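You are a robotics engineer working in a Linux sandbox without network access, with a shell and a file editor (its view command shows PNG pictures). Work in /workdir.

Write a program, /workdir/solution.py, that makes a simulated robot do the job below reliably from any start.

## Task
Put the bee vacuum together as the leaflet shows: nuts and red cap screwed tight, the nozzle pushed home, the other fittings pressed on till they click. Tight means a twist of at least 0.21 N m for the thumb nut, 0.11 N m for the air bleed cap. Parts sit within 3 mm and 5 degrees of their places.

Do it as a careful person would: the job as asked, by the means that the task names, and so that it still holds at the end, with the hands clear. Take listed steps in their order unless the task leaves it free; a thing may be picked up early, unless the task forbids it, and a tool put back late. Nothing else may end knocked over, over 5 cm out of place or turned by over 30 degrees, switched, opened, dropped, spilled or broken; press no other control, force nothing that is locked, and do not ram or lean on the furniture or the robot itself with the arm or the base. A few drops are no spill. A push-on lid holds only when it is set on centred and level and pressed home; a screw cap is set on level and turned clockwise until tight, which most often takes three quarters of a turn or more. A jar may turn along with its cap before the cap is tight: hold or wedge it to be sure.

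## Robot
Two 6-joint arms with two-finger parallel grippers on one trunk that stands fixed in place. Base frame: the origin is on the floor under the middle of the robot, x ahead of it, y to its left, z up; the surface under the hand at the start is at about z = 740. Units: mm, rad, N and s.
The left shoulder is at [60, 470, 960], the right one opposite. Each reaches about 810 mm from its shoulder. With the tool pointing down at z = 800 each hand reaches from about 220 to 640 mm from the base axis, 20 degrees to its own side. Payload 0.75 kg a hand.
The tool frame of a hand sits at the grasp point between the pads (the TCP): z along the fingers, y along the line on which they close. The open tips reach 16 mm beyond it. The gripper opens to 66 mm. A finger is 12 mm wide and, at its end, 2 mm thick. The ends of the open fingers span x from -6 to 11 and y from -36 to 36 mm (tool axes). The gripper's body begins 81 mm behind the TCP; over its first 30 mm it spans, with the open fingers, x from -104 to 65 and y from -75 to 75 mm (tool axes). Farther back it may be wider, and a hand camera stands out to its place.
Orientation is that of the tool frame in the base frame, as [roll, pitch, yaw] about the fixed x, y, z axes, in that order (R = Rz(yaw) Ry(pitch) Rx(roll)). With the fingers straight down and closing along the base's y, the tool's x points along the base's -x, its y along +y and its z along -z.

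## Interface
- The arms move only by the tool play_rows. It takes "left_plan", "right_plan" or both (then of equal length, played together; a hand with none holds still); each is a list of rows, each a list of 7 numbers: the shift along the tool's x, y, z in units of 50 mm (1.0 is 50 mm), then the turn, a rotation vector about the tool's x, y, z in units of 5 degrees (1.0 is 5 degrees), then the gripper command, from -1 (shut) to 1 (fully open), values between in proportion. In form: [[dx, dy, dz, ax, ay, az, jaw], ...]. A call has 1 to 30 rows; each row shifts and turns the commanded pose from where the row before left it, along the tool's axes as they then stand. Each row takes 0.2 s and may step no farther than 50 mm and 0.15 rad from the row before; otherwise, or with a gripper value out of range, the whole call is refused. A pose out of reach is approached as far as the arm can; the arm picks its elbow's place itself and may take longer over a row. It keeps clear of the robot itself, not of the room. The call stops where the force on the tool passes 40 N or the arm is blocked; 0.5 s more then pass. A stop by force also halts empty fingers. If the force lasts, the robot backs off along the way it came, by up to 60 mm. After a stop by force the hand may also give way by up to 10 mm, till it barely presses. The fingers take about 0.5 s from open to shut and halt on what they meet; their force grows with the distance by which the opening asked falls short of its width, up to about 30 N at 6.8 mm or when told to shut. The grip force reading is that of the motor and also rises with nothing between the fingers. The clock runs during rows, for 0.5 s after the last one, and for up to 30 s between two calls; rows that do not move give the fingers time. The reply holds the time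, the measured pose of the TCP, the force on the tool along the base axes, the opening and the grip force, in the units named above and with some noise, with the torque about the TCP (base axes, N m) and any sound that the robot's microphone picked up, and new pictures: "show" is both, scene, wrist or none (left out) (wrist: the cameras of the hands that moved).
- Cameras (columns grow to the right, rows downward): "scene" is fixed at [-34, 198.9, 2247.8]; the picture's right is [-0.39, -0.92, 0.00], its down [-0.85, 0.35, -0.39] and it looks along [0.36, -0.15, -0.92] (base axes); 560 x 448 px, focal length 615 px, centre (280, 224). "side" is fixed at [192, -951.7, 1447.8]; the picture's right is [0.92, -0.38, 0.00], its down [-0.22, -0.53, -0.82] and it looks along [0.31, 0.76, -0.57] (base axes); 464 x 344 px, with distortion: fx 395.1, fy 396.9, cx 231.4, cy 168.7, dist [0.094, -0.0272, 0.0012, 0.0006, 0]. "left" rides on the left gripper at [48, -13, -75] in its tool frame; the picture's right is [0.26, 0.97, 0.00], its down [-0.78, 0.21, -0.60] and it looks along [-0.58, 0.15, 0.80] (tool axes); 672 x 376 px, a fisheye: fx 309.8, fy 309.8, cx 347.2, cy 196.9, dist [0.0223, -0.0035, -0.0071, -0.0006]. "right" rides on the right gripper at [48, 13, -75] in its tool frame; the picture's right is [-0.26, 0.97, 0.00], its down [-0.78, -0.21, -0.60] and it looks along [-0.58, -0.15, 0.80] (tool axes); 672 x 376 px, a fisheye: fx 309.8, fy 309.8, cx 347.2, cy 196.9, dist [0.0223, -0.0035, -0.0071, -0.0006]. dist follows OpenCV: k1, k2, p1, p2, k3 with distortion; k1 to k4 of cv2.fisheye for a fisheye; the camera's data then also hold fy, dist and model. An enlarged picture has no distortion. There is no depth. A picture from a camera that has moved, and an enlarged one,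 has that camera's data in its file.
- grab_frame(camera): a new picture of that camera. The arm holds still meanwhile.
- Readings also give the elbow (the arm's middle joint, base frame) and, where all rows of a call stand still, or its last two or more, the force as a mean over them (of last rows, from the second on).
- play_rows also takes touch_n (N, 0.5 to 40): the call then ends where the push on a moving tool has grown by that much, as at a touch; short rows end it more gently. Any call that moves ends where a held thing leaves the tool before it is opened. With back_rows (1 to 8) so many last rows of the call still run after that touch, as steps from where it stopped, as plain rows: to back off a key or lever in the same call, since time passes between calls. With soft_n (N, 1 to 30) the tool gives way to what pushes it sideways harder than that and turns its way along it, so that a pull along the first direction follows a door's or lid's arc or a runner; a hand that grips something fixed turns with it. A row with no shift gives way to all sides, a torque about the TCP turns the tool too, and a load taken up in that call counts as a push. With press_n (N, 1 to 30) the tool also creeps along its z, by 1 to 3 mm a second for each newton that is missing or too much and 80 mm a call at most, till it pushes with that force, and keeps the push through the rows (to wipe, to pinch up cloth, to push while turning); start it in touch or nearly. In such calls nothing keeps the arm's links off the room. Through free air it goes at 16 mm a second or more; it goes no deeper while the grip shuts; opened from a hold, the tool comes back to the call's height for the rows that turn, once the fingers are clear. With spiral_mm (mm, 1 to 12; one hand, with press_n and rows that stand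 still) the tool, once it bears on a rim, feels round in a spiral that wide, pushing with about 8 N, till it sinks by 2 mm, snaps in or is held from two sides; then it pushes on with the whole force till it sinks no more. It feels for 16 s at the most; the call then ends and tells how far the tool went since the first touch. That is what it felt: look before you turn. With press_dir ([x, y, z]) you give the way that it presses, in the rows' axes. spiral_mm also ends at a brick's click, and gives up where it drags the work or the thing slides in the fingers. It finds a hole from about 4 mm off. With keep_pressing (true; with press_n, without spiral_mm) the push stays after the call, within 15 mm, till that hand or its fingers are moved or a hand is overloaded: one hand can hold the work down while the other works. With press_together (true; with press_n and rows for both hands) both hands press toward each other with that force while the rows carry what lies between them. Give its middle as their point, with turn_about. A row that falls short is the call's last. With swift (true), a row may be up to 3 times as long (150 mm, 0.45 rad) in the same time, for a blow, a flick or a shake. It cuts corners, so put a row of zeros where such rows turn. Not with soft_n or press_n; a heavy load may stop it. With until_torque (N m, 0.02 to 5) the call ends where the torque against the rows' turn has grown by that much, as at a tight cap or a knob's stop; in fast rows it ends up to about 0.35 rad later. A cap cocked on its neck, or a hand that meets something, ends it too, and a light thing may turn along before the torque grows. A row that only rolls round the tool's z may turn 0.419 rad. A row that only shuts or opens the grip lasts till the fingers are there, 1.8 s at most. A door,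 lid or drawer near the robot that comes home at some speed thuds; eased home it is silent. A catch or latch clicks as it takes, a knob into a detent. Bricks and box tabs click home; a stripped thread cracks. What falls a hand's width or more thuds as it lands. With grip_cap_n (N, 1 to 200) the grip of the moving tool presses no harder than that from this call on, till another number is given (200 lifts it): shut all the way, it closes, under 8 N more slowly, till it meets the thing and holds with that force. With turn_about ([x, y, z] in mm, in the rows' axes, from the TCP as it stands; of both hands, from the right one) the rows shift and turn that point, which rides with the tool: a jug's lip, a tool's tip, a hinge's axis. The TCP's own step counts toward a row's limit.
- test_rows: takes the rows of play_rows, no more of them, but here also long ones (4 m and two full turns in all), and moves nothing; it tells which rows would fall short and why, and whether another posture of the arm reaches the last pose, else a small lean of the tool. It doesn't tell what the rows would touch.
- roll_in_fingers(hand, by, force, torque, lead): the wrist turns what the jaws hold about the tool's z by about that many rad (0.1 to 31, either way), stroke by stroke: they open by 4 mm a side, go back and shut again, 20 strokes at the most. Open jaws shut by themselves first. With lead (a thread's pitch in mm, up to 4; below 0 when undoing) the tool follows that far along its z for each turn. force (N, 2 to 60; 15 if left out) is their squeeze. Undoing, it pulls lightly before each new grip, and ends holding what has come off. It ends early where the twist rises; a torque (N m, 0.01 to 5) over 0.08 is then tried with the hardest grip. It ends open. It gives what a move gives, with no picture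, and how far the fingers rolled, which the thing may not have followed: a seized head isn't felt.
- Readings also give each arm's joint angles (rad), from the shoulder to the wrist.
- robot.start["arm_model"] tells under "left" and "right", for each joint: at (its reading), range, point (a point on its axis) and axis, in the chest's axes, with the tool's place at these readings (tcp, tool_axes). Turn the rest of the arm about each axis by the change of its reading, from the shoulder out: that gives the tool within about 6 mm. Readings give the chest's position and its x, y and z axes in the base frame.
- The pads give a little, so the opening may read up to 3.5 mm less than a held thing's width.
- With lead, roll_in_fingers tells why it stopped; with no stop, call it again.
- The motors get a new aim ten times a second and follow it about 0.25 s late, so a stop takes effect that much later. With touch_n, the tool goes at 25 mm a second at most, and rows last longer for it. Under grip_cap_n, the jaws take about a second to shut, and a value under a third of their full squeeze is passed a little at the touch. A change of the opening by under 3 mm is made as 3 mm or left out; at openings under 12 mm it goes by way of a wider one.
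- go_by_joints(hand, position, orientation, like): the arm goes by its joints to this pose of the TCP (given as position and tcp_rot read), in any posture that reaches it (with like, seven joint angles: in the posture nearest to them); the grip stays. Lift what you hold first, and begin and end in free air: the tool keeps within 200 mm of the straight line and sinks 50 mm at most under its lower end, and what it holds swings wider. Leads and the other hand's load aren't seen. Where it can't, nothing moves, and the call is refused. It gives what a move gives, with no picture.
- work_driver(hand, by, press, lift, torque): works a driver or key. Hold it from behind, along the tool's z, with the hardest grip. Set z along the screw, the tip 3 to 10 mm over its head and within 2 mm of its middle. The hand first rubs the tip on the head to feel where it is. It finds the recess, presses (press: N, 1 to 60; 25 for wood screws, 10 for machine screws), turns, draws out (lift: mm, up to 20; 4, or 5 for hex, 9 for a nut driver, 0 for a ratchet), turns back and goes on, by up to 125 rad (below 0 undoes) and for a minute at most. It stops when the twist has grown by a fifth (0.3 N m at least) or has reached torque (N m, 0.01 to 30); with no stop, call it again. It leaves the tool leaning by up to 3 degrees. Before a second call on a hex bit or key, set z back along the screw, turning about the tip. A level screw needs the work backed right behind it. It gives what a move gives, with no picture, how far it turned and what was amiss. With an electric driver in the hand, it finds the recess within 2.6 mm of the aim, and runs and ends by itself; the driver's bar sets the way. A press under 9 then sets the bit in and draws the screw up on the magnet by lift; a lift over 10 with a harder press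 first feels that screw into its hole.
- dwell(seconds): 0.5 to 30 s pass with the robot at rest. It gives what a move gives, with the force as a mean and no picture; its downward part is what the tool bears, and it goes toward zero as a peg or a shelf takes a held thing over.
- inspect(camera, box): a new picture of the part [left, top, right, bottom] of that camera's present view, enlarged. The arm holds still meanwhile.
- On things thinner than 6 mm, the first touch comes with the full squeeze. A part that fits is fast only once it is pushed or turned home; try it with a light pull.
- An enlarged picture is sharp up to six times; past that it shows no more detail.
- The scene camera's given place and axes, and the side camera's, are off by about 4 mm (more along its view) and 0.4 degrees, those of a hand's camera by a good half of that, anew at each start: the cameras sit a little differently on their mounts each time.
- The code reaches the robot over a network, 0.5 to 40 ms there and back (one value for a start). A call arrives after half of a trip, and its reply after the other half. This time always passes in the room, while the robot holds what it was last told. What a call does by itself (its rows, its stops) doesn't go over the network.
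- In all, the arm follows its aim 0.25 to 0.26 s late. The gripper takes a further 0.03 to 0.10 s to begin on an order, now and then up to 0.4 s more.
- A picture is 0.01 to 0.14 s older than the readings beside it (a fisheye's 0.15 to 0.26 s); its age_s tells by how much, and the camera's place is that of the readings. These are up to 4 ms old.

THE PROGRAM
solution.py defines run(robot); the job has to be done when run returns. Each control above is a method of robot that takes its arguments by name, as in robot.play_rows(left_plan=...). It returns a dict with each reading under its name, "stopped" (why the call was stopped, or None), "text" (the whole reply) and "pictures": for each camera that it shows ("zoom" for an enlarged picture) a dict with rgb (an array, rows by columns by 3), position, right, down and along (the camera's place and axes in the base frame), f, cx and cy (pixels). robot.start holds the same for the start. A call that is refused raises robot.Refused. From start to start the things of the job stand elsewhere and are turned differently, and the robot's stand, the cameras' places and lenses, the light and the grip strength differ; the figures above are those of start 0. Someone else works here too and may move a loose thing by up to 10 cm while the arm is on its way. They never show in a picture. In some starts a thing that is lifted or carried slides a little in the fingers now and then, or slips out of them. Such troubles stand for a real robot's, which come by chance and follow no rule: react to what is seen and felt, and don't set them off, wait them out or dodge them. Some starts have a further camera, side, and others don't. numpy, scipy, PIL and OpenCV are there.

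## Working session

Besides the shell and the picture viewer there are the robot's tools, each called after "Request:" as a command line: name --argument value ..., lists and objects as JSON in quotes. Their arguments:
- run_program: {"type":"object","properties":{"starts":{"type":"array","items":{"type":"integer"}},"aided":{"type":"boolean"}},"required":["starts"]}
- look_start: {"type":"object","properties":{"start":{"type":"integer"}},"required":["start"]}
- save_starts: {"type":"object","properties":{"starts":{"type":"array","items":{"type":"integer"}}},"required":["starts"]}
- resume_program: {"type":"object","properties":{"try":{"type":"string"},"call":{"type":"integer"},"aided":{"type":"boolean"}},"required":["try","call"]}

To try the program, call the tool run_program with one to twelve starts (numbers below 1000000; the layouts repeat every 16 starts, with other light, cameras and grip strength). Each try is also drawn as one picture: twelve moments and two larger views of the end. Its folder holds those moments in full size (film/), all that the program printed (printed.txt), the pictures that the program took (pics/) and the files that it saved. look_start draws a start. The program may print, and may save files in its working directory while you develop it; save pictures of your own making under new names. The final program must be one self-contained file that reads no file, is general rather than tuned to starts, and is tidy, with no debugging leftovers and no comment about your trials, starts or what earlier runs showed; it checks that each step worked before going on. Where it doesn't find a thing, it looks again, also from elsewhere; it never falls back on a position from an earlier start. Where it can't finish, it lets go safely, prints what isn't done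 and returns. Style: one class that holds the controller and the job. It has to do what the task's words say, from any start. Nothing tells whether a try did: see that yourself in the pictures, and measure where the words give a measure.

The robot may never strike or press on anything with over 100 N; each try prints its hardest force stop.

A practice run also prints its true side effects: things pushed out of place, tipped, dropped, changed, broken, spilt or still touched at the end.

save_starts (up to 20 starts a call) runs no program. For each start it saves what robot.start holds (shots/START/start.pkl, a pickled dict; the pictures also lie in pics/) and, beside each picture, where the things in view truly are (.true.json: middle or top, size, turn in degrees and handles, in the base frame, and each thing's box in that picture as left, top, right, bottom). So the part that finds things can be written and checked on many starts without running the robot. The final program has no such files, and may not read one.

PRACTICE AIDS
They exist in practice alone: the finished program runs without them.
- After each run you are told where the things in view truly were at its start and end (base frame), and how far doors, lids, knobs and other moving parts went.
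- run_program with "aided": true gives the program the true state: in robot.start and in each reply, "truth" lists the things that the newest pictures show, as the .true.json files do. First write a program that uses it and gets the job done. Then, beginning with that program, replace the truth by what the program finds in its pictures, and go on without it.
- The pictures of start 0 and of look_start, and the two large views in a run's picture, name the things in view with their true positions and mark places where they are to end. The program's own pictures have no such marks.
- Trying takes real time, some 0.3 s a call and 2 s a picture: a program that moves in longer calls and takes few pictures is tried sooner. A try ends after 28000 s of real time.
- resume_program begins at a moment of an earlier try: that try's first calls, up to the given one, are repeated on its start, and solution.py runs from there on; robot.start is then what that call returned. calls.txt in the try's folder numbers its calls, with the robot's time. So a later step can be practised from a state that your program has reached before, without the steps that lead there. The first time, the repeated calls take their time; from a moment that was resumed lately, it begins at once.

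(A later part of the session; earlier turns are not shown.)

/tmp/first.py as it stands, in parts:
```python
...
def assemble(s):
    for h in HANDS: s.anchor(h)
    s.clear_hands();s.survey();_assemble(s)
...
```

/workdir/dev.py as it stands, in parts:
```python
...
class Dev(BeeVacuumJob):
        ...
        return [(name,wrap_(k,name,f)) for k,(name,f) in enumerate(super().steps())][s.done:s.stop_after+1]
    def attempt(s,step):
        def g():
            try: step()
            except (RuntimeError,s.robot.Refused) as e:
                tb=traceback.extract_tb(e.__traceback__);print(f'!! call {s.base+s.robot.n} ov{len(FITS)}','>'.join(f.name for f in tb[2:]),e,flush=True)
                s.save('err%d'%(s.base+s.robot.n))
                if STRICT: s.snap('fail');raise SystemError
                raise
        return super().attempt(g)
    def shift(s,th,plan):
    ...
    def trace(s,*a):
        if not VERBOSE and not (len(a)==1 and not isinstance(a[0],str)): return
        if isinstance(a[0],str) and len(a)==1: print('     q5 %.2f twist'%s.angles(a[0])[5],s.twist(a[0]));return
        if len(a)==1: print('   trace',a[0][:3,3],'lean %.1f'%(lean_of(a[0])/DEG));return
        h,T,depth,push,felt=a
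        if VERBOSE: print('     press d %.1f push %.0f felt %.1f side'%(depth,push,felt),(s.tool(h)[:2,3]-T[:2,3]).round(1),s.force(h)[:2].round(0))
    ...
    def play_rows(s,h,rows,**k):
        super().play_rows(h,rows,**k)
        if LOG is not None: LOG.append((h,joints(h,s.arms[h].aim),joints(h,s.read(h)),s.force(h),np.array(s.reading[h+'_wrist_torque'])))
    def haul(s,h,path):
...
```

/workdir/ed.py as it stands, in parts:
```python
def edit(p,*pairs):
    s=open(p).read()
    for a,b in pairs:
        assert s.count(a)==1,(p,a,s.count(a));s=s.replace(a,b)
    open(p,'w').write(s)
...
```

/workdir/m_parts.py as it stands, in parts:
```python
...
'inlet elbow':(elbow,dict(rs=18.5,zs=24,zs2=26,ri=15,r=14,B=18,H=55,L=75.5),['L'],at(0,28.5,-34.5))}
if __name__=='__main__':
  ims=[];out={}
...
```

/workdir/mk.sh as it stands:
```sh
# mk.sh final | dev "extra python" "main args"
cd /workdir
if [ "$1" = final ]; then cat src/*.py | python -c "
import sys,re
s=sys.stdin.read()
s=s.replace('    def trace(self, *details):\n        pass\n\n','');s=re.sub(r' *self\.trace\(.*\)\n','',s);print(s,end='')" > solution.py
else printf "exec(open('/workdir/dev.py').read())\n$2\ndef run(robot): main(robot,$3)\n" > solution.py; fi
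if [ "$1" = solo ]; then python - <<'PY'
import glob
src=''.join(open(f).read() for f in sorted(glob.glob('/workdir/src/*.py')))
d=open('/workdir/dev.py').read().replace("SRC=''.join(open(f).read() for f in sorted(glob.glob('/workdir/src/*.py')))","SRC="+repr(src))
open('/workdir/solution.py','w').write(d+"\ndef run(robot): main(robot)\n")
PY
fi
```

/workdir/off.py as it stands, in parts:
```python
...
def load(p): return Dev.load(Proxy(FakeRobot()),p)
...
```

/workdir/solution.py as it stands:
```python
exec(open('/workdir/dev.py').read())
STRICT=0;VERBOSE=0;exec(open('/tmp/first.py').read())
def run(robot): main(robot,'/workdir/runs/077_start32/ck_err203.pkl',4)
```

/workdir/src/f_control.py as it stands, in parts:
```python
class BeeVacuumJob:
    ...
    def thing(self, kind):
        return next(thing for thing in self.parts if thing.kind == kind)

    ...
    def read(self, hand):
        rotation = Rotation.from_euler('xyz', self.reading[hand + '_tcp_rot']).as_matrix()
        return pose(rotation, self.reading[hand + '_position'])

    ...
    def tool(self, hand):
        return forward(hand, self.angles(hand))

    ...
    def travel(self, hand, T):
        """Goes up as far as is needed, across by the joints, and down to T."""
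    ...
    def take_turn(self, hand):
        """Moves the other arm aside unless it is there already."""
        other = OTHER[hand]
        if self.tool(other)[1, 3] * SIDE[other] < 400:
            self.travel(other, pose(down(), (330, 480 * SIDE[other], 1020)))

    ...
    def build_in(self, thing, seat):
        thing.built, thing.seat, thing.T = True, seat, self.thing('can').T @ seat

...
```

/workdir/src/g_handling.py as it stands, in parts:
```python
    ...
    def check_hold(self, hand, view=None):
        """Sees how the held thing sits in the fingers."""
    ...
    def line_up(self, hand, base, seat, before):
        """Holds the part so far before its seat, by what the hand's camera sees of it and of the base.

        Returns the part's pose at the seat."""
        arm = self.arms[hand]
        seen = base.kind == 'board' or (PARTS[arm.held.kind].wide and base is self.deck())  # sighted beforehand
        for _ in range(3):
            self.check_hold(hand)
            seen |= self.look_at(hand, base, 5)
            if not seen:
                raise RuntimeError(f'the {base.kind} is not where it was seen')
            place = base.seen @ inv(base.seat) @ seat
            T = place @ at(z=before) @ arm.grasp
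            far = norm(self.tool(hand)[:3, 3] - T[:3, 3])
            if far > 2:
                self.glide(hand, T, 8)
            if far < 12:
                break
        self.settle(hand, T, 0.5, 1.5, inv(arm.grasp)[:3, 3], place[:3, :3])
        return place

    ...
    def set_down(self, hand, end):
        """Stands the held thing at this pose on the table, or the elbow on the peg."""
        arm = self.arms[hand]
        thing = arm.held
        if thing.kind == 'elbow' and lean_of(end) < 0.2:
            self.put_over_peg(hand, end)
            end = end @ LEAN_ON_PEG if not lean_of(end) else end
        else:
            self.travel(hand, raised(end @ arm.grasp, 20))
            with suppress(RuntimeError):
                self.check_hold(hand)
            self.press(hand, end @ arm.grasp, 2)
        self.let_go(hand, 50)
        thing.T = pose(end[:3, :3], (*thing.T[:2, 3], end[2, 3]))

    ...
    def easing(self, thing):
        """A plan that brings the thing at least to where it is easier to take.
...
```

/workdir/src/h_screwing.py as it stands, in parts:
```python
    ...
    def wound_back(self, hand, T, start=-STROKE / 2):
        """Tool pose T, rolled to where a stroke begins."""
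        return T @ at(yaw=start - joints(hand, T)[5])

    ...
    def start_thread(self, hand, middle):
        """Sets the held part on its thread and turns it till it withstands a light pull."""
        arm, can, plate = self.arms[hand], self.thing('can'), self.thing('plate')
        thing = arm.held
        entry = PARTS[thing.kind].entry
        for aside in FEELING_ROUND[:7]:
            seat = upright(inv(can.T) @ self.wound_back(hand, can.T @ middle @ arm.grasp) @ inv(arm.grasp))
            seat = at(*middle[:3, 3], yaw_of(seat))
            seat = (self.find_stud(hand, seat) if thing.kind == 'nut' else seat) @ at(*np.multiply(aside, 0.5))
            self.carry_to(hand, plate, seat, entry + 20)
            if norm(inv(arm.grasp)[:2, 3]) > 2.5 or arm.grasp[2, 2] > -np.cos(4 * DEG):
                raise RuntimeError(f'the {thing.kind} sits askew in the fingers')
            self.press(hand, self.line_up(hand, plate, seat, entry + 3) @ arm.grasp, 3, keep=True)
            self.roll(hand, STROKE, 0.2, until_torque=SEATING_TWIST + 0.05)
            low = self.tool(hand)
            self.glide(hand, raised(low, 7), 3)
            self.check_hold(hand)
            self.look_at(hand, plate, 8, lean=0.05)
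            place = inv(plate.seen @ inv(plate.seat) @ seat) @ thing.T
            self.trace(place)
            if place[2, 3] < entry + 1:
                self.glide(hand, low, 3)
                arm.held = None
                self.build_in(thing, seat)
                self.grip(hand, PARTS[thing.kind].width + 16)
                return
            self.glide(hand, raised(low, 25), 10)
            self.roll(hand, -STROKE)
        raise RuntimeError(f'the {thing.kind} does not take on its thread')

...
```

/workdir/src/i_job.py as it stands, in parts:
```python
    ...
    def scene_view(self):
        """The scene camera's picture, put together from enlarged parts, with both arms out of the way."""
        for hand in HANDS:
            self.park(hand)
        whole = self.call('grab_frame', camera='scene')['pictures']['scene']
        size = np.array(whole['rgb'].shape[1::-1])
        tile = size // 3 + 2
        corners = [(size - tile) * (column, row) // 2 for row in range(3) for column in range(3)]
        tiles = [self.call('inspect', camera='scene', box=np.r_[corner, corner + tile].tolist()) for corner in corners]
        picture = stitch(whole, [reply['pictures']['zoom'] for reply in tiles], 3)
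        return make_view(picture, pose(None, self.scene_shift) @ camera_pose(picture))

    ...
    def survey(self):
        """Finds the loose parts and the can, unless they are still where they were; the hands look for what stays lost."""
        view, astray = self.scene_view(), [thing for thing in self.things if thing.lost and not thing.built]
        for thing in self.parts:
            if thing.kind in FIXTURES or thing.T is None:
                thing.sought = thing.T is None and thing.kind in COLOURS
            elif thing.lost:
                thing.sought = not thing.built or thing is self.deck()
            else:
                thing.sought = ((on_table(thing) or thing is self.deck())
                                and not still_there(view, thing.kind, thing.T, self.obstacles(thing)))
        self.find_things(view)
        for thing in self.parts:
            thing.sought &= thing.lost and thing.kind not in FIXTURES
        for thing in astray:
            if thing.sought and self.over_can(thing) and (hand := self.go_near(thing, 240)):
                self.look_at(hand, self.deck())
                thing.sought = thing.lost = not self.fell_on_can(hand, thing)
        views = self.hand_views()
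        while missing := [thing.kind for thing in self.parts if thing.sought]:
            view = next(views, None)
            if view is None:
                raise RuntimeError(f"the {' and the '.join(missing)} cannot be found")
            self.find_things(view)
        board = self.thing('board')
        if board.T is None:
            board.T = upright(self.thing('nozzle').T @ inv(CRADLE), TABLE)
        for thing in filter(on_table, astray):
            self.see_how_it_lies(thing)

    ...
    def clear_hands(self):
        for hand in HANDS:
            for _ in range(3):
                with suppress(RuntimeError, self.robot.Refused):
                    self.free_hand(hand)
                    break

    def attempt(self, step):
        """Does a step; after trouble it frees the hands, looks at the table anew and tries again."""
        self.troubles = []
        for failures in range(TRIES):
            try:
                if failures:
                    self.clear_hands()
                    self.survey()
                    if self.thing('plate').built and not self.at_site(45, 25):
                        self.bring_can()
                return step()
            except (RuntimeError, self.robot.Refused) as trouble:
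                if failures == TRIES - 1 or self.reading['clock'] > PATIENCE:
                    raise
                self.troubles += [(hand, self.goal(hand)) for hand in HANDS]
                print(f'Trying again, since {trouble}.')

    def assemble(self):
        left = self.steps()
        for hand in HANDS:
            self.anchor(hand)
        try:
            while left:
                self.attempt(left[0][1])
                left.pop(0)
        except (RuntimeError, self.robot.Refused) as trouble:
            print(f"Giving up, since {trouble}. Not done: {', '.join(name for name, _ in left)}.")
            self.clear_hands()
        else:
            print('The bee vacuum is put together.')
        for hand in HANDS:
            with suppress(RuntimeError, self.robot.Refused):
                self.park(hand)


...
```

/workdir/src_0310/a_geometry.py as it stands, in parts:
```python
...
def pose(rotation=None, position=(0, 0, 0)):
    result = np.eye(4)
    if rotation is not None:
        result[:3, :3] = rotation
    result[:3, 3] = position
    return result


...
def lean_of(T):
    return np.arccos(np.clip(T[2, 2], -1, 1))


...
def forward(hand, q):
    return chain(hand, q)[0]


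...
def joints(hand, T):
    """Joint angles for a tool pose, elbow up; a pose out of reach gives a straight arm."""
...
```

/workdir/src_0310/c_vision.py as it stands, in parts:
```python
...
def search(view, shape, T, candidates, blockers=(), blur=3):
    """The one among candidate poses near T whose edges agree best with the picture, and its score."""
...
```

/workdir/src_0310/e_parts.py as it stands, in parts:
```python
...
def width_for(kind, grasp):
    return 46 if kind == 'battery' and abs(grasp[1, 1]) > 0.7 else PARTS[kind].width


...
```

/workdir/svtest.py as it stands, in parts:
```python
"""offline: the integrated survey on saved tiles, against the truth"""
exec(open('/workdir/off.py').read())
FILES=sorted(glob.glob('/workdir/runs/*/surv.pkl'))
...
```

```bash
cd /workdir && python - <<'E'
from ed import edit
edit('src/g_handling.py',
("""            self.check_hold(hand)
            self.trace(inv(place) @ arm.held.T)
""","""            with suppress(RuntimeError):
                self.check_hold(hand)
            self.trace(inv(place) @ arm.held.T)
"""))
edit('src/i_job.py',
("""        for hand in HANDS:
            for x, y, heading in (""","""        for hand in HANDS:
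            self.take_turn(hand)
            for x, y, heading in ("""),
("""    def attempt(self, step):""","""    def attempt(self, name, step):"""),
("""print(f'Trying again, since {trouble}.')""","""print(f'{name.capitalize()}: trying again, since {trouble}.')"""),
("""self.attempt(left[0][1])""","""self.attempt(*left[0])"""))
edit('dev.py',("def attempt(s,step):","def attempt(s,name,step):"),("super().attempt(g)","super().attempt(name,g)"))
E
cat off.py pt.sh; ls *.py; head -5 runs/077_start35/calls.txt; ls runs/077_start35/pics | head -4; ls runs/077_start35/ck_err*; python -m pyflakes --version
```

```text
exec(open('/workdir/dev.py').read())
class FakeRobot:
    class Refused(Exception): pass
    start={}
def load(p): return Dev.load(Proxy(FakeRobot()),p)
def pic(path):
    j=json.load(open(path.replace('.png','.json')));j['rgb']=cv2.imread(path)[...,::-1].copy()
    return j
def hview(s,hand,path,width):
    p=pic(path);arm=s.arms[hand]
    read=joints(hand,camera_pose(p)@inv(arm.given_mount));v=make_view(p,forward(hand,read+arm.offset)@arm.mount)
    v.read,v.tool=read,forward(hand,read+arm.offset);v.fingers=(finger_model(width),v.tool);return v
cd /workdir; (timeout 550 python plantest.py 0 1 2 3 4 5 6 7 > /tmp/p1.txt 2>&1 &) ; timeout 550 python plantest.py 8 9 10 11 12 13 14 15 > /tmp/p2.txt 2>&1; while pgrep -f plantest.py >/dev/null; do sleep 1; done; cat /tmp/p1.txt /tmp/p2.txt | sed "s/missing:\['leaflet', 'tin'\] //"
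an7.py
an8.py
an_err.py
an_err2.py
an_err3.py
an_hyst.py
bundle.py
dev.py
devlib.py
drift.py
dry.py
ed.py
exp1.py
exp2.py
exp3.py
fitlib.py
lay.py
laymap.py
lg.py
m_board.py
m_finger.py
m_orbit.py
m_parts.py
m_plate.py
mont.py
off.py
plantest.py
probe.py
reach.py
showlog.py
sitemap.py
solution.py
sv.py
sv2.py
svall.py
svdbg.py
svtest.py
t1.py
t2.py
toptest.py
tw.py
1 0.8 s go_by_joints
2 1.5 s go_by_joints
3 8.0 s play_rows
4 10.3 s play_rows
5 16.8 s play_rows
000_left.json
000_left.png
000_right.json
000_right.png
runs/077_start35/ck_err1141.pkl
runs/077_start35/ck_err1173.pkl
runs/077_start35/ck_err1245.pkl
python3.13: No module named pyflakes
```

```bash
cd /workdir && cat dry.py | head -80; cat src/a_geometry.py | sed -n 1,40p
```

```text
"""runs solution.py until its first robot call (catches planning/syntax errors cheaply)"""
import runpy,os
class Stop(BaseException): pass
class R:
    class Refused(Exception): pass
    start={}
    def __getattr__(s,n):
        def f(**k): raise Stop(n)
        return f
os.makedirs('/tmp/dry',exist_ok=True);os.chdir('/tmp/dry')
try: runpy.run_path('/workdir/solution.py')['run'](R())
except Stop as e: print('ok, first call',e)
"""Assembles the bee vacuum with two arms. Lengths are in mm, angles in rad, poses are 4 x 4 matrices."""
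import re
from contextlib import suppress
from functools import partial
from itertools import islice, product
from operator import itemgetter
from types import SimpleNamespace as Record

import cv2
import numpy as np
from scipy.optimize import least_squares
from scipy.spatial.transform import Rotation

DEG = np.pi / 180
TABLE = 740.0
HANDS = ('left', 'right')
SIDE = {'left': 1, 'right': -1}
OTHER = {'left': 'right', 'right': 'left'}
FIRST, SECOND = itemgetter(0), itemgetter(1)


# ---------------------------------------------------------------- geometry

def pose(rotation=None, position=(0, 0, 0)):
    result = np.eye(4)
    if rotation is not None:
        result[:3, :3] = rotation
    result[:3, 3] = position
    return result


def inv(T):
    return pose(T[:3, :3].T, -T[:3, :3].T @ T[:3, 3])


def rot(x=0.0, y=0.0, z=0.0):
    return cv2.Rodrigues(np.array([x, y, z], float))[0]


def rotvec(rotation):
```

```bash
cd /workdir && mkdir -p /tmp/mock && cat > mock.py <<'E'
exec(open('/workdir/off.py').read())
os.chdir('/tmp/mock');rng=np.random.default_rng(0)
def mock(ck):
    s=load(ck);s.save=lambda tag:None
    def put(h,T):
        s.reading[h+'_position']=T[:3,3];s.reading[h+'_tcp_rot']=Rotation.from_matrix(T[:3,:3]).as_euler('xyz');s.reading['stopped']=None
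        a=s.arms[h];s.reading[h+'_width']=a.opening if a.opening else s.shut
        if a.held: a.held.T=s.tool(h)@inv(a.grasp)
    def follow(h,path,push=None):
        a=s.arms[h];a.goal=np.clip(path[-1]-a.offset,JOINT_LOW,JOINT_HIGH);a.aim=forward(h,a.goal);put(h,a.aim);s.robot.n+=1
    def play_rows(h,rows,**k):
        put(h,forward(h,s.arms[h].goal));s.robot.n+=1;s.reading[h+'_wrist_torque']=[0,0,rng.uniform(0,0.37)]
        if 'until_torque' in k and rng.random()<.6: s.reading['stopped']='torque'
    def look_at(h,t,within=12,yaw=None,lean=0):
        if t.kind in('nut','cap') and t.built and rng.random()<.2: t.T=at(8)@t.T
        t.seen=t.T;s.shut=PARTS[t.kind].width-1.5 if t.kind!='plate' or not t.built else s.shut;return True
    def press(h,T,force,direction=(0,0,-1),entry=100,keep=False):
        follow(h,[joints(h,T)]);s.clicks+=force>20;return 12. if force==3 and rng.random()<.3 and not keep else 0.
    s.shut=20;s.follow=follow;s.play_rows=play_rows;s.look_at=look_at;s.press=press;s.anchor=lambda h:None;s.check_hold=lambda h,view=None:None
    lay=s.lay_hold
    def lay_hold(h,t,g):
        grip=s.grip
        def g2(h,o,**k): s.shut=width_for(t.kind,g)-1;grip(h,o,**k)
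        s.grip=g2;r=lay(h,t,g);del s.grip;return r
    s.lay_hold=lay_hold
    s.measure=lambda h,t,b: b.seat@inv(b.T)@t.T
    s.find_stud=lambda h,seat:seat;s.start_thread=lambda h,seat:(s.build_in(s.arms[h].held,seat),setattr(s.arms[h],'held',None),s.travel(h,s.wound_back(h,s.thing('can').T@seat@s.arms[h].grasp)))
    s.scene_view=lambda:None;s.find_things=lambda v:None;s.look=lambda *a:None
    s.find_in=lambda v,t,*a:Record(T=t.T,share=.9,count=90)
    s.robot.truth={};return s
globals()['still_there']=lambda *a:True
if __name__=='__main__':
    s=mock('/workdir/runs/077_start35/ck_04.pkl');s.assemble()
    print('--- easing');s=mock('/workdir/runs/077_start35/ck_err1245.pkl');e=s.thing('elbow');e.lost=False
    e.T=pose(rot(z=0.4)@rot(y=110*DEG),(543,-440,773));p=s.easing(e);print(p and (p.hand,p.end[:3,3],lean_of(p.end)/DEG))
    print('--- on can');s=mock('/workdir/runs/077_start32/ck_err225.pkl');s.survey();r=s.thing('ring');print(r.lost,r.T[:3,3],lean_of(r.T))
    print('--- slip');s=mock('/workdir/runs/077_start45/ck_err62.pkl');s.arms['left'].slipped=True;s.clear_hands();print(s.thing('cage').lost,s.robot.n)
E
timeout 500 python mock.py 2>&1 | cut -c1-160 | tail -90
```

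```text
# 4 ring: call 180 clock 325 cpu 0 ov0
 take ring right at [415.  11. 740.] lean 0 tilt 0 merit 4.9 call 181
   width 7 grasp off [-0.  0.  0. -0. -0.  0.]
   inserted, short 0.0 clicks 1
# 5 placing the can: call 200 clock 325 cpu 1 ov0
 shift cap left to [522. 334.]
 take cap left at [482. 173. 740.] lean 0 tilt 0 merit 6.2 call 200
   width 27.6 grasp off [-0.  0.  0. -0. -0. -0.]
 shift nut left to [477. 379.]
 take nut left at [310. 271. 740.] lean 0 tilt 0 merit 6.1 call 210
   width 26.4 grasp off [ 0.  0. -0. -0. -0.  0.]
 shift nut left to [582. 379.]
 take nut left at [324. 213. 740.] lean 0 tilt 0 merit 6.2 call 219
   width 26.4 grasp off [ 0.  0. -0.  0. -0. -0.]
 shift nut left to [537. 259.]
 take nut left at [412. 183. 740.] lean 0 tilt 0 merit 6.1 call 228
   width 26.4 grasp off [-0.  0.  0. -0. -0.  0.]
   haul right left [-0.  0. -0. -0.  0. -0.] clock 325.1
# 6 plate: call 253 clock 325 cpu 6 ov0
 take plate right at [ 395. -470.  740.] lean 0 tilt 34 merit 4.3 call 254
   width 27 grasp off [-0.  0. -0.  0. -0.  0.]
   inserted, short 0.0 clicks 1
# 7 nut 1: call 264 clock 325 cpu 6 ov0
 take nut left at [477. 379. 740.] lean 0 tilt 0 merit 5.6 call 264
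   width 26.4 grasp off [-0.  0. -0.  0. -0. -0.]
# 8 nut 2: call 298 clock 325 cpu 6 ov0
 take nut left at [537. 259. 740.] lean 0 tilt 0 merit 5.3 call 298
   width 26.4 grasp off [-0.  0.  0.  0. -0. -0.]
# 9 nut 3: call 325 clock 325 cpu 6 ov0
 take nut left at [582. 379. 740.] lean 0 tilt 0 merit 5.5 call 325
   width 26.4 grasp off [ 0.  0.  0.  0.  0. -0.]
# 10 tightening nut 1: call 355 clock 325 cpu 6 ov0
# 11 tightening nut 2: call 403 clock 325 cpu 6 ov0
# 12 tightening nut 3: call 440 clock 325 cpu 6 ov0
# 13 checking nut 1: call 466 clock 325 cpu 6 ov0
# 14 checking nut 2: call 480 clock 325 cpu 6 ov0
# 15 checking nut 3: call 515 clock 325 cpu 6 ov0
# 16 cap: call 530 clock 325 cpu 6 ov0
 take cap left at [522. 334. 740.] lean 0 tilt 0 merit 5.5 call 530
   width 27.6 grasp off [-0.  0.  0. -0.  0. -0.]
# 17 tightening the cap: call 537 clock 325 cpu 7 ov0
# 18 filter: call 555 clock 325 cpu 7 ov0
 take filter left at [428. 330. 740.] lean 0 tilt 0 merit 4.5 call 555
   width 38 grasp off [-0.  0.  0.  0. -0.  0.]
   inserted, short 0.0 clicks 1
# 19 motor: call 565 clock 325 cpu 7 ov0
 shift motor right to [310. -88.]
 take motor right at [ 320. -648.  740.] lean 0 tilt 0 merit 6.2 call 565
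   width 53 grasp off [-0.  0.  0.  0. -0.  0.]
 take motor left at [310. -88. 740.] lean 0 tilt 12 merit 5.7 call 575
   width 53 grasp off [ 0.  0. -0.  0.  0.  0.]
   inserted, short 0.0 clicks 2
# 20 battery: call 586 clock 325 cpu 11 ov0
 take battery right at [ 418. -768.  740.] lean 0 tilt 34 merit 3.9 call 586
   width 29 grasp off [ 0.  0.  0. -0. -0. -0.]
   inserted, short 0.0 clicks 3
# 21 muffler: call 597 clock 325 cpu 11 ov0
 shift muffler right to [305. -18.]
 take muffler right at [ 660. -178.  740.] lean 0 tilt 24 merit 4.9 call 597
   width 44 grasp off [-0.  0. -0. -0. -0.  0.]
 take muffler left at [305. -18. 740.] lean 0 tilt 0 merit 4.9 call 606
   width 44 grasp off [-0.  0. -0. -0. -0. -0.]
   inserted, short 0.0 clicks 4
# 22 elbow: call 617 clock 325 cpu 13 ov0
 shift elbow right to [ 566. -637.]
 take elbow right at [ 591. -556.  752.] lean 37 tilt 8 merit 5.2 call 619
   width 27 grasp off [-0. -0.  0.  0.  0. -0.]
   trace [-0.  0.  0.] lean 0.0
   trace [-0.  0.  0.] lean 0.0
 take elbow right at [ 566. -637.  748.] lean 7 tilt 47 merit 2.7 call 633
   width 27 grasp off [-0. -0. -0. -0.  0.  0.]
   inserted, short 0.0 clicks 5
# 23 nozzle: call 643 clock 325 cpu 14 ov0
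 take nozzle right at [ 501. -636.  765.] lean 90 tilt 7 merit 4.6 call 643
   width 33 grasp off [-0.  0. -0.  0. -0. -0.]
The bee vacuum is put together.
--- easing
('right', array([ 543.1 , -439.63,  762.56]), np.float64(99.0))
--- on can
False [449.29 -45.32 860.  ] 1.4901161193847656e-08
--- slip
True 2
```

```bash
cd /workdir && bash mk.sh final && python - <<'E'
import re,ast
s=open('solution.py').read();t=ast.parse(s)
names=set()
for n in ast.walk(t):
    if isinstance(n,(ast.FunctionDef,ast.ClassDef)): names.add(n.name)
for n in t.body:
    if isinstance(n,ast.Assign):
        for x in ast.walk(n.targets[0]):
            if isinstance(x,ast.Name): names.add(x.id)
    if isinstance(n,(ast.Import,ast.ImportFrom)):
        names|={a.asname or a.name for a in n.names}
print('unused',[n for n in names if len(re.findall(r'\b%s\b'%n,s))<2])
print('classes',[n.name for n in ast.walk(t) if isinstance(n,ast.ClassDef)],'lines',s.count('\n'),'max',max(map(len,s.split('\n'))))
print([l for l in s.split('\n') if re.search(r'trace|print|open\(|start \d|trial|truth',l)])
for f in ast.walk(t):
    if isinstance(f,ast.FunctionDef):
        st={n.id for n in ast.walk(f) if isinstance(n,ast.Name) and isinstance(n.ctx,ast.Store)}|{a.arg for a in f.args.args}
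        ld={n.id for n in ast.walk(f) if isinstance(n,ast.Name) and isinstance(n.ctx,ast.Load)}
        u=st-ld-{'_','self'}
        if u: print(f.name,u)
E
cat src/d_space.py | sed -n 1,124p; cp solution.py solution_A.py
```

```text
unused ['__init__']
classes ['BeeVacuumJob'] lines 2167 max 135
["                print(f'{name.capitalize()}: trying again, since {trouble}.')", '            print(f"Giving up, since {trouble}. Not done: {\', \'.join(name for name, _ in left)}.")', "            print('The bee vacuum is put together.')"]


# ---------------------------------------------------------------- room for the hand

HAND_BODY = np.array(
    [(x, y, z) for x in (-35, 0, 35) for y in (-75, -38, 0, 38, 75) for z in (-81, -111)]
    + [(x, y, z) for x, z in ((-60, -105), (-100, -100), (-110, -140)) for y in (-25, 25)]
    + [(x, y, z) for x in (42, 65) for y in (-24, 0, 24) for z in (-68, -90)]
    + [(40 * np.cos(a), 40 * np.sin(a), z) for a in np.arange(6) * 60 * DEG for z in (-160, -215)], float)


def distance_to(shape, points):
    """Distance of each point from the shape's bodies, negative inside."""
    result = np.full(len(points), 1e3)
    for outer, inner, z0, z1, frame in shape.tubes:
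        x, y, z = apply(frame, points).T
        r = np.hypot(x, y)
        aside = np.maximum(r - outer, inner - r if inner else -1e3)
        along = np.maximum(z0 - z, z - z1)
        result = np.minimum(result, np.where((aside > 0) & (along > 0), np.hypot(aside, along), np.maximum(aside, along)))
    for normals, limits in shape.solids:
        result = np.minimum(result, (points @ normals.T - limits).max(1))
    return result


def clearance(points, obstacles):
    """Distance of each point from the nearest of the obstacles, as far as it is under about 40 mm."""
    result = np.full(len(points), 40.0)
    for shape, T in obstacles:
        local = apply(inv(T), points)
        near = np.all((local > shape.low - 40) & (local < shape.high + 40), axis=1)
        if near.any():
            result[near] = np.minimum(result[near], distance_to(shape, local[near]))
    return result


def disc_of(shape, T):
    """Middle and radius of a disc on the table that covers the shape."""
    (x, y), radius = cv2.minEnclosingCircle(apply(T, shape.points)[:, :2].astype(np.float32))
    return x, y, radius


def hull_of(points):
    return cv2.convexHull(np.float32(points)[:, :2].copy())


def outside(hull, points):
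    """How far outside a polygon on the table each of the points lies."""
    return np.array([-cv2.pointPolygonTest(hull, (float(p[0]), float(p[1])), True) for p in points])


def on_table(thing):
    return not thing.built and apply(thing.T, SHAPES[thing.kind].points)[:, 2].min() < TABLE + 15


def above_table(kind, T):
    """Pose T, raised as far as a hand has seen it sunk into the table."""
    return raised(T, max(0.0, TABLE - apply(T, SHAPES[kind].points)[:, 2].min()))


def off_trunk(points):
    """How far the points stay from the robot's own beam and shoulders."""
    x, y, z = points.T
    beside = np.hypot(x - 60, abs(y) - 470)
    return min(np.maximum(np.minimum(x - 152, beside - 120), z - 885).min(), np.maximum(beside - 80, z - 1020).min())


def hand_room(hand, T, opening, obstacles):
    """How much room the hand has at this pose, in mm; under 0 it touches something or is out of reach."""
    q = joints(hand, T)
    if room_in_joints(q) < 0.02:
        return -100.0
    fingers = apply(T, [p for back in (0, 8, 18, 30, 45, 65) for p in finger_corners(opening, back)])
    body = apply(T, HAND_BODY)
    room = clearance(np.r_[fingers, body], obstacles)
    return min(3 * room[:len(fingers)].min(), room[len(fingers):].min(), body[:, 2].min() - TABLE,
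               5 * (fingers[:, 2].min() - TABLE), 10 + 200 * room_in_joints(q), off_trunk(np.r_[fingers, body]),
               2 * (FULL_REACH - norm(apply(T, (0, 0, -WRIST_TO_TCP)) - shoulder(hand))))


def free_of(shape, grasp, opening):
    """How far the tool has to go back from a grasp until its tips are clear of the shape."""
    tips = [(x, y, 16) for x in (-2, 9) for y in np.linspace(-opening / 2, opening / 2, 15)]
    return 8 + max((back for back in range(0, 60, 2) if distance_to(shape, apply(grasp @ at(z=-back), tips)).min() < 2), default=10)


def strain(hand, T):
    """How far the wrist is twisted from its easy posture."""
    q = joints(hand, T)
    return abs(q[3]) + 0.5 * abs(q[5]) + 3 * max(0.0, 0.6 - q[4]) + 5 * max(0.0, 0.75 - q[2])


def between(A, B, share):
    return A @ step(share * gap(A, B))


def eased(length, pace):
    """Shares of a way of this length, row by row, with a gentle start and end."""
    count = max(1, int(np.ceil(1.4 * length / pace + min(2.0, length / 5))))
    t = np.arange(1, count + 1) / count
    return t - 0.4 * np.sin(2 * np.pi * t) / (2 * np.pi) if count > 2 else t


def in_rows(hand, q, aims):
    """These joint angles, with as many put between them as the limits of a row ask for."""
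    result = []
    for aim in aims:
        way = gap(forward(hand, q), forward(hand, aim))
        count = int(max(norm(way[:3]) / 45, norm(way[3:]) / 0.135, abs(aim - q).max() / 0.17)) + 1
        result += [q + (aim - q) * k / count for k in range(1, count + 1)]
        q = aim
    return result


def climb(hand, T, height):
    """Joint angles that lead from pose T up to a height, drawing the hand in where the arm would be stretched."""
    path, rise = [joints(hand, T)], height - T[2, 3]
    for share in eased(abs(rise), 35) if abs(rise) > 1 else []:
        P = raised(T, share * rise)
        wrist = P[:3, 3] - WRIST_TO_TCP * P[:3, 2] - shoulder(hand)
        reach = max(EASY_REACH, norm(T[:3, 3] - WRIST_TO_TCP * T[:3, 2] - shoulder(hand)) - 0.1 * abs(share * rise))
        excess = max(0.0, 1 - np.sqrt(max(reach ** 2 - wrist[2] ** 2, 1e4)) / norm(wrist[:2]))
        path.append(joints(hand, at(*(-excess * wrist[:2])) @ P))
    return [np.clip(q, JOINT_LOW, JOINT_HIGH) for q in path]
```

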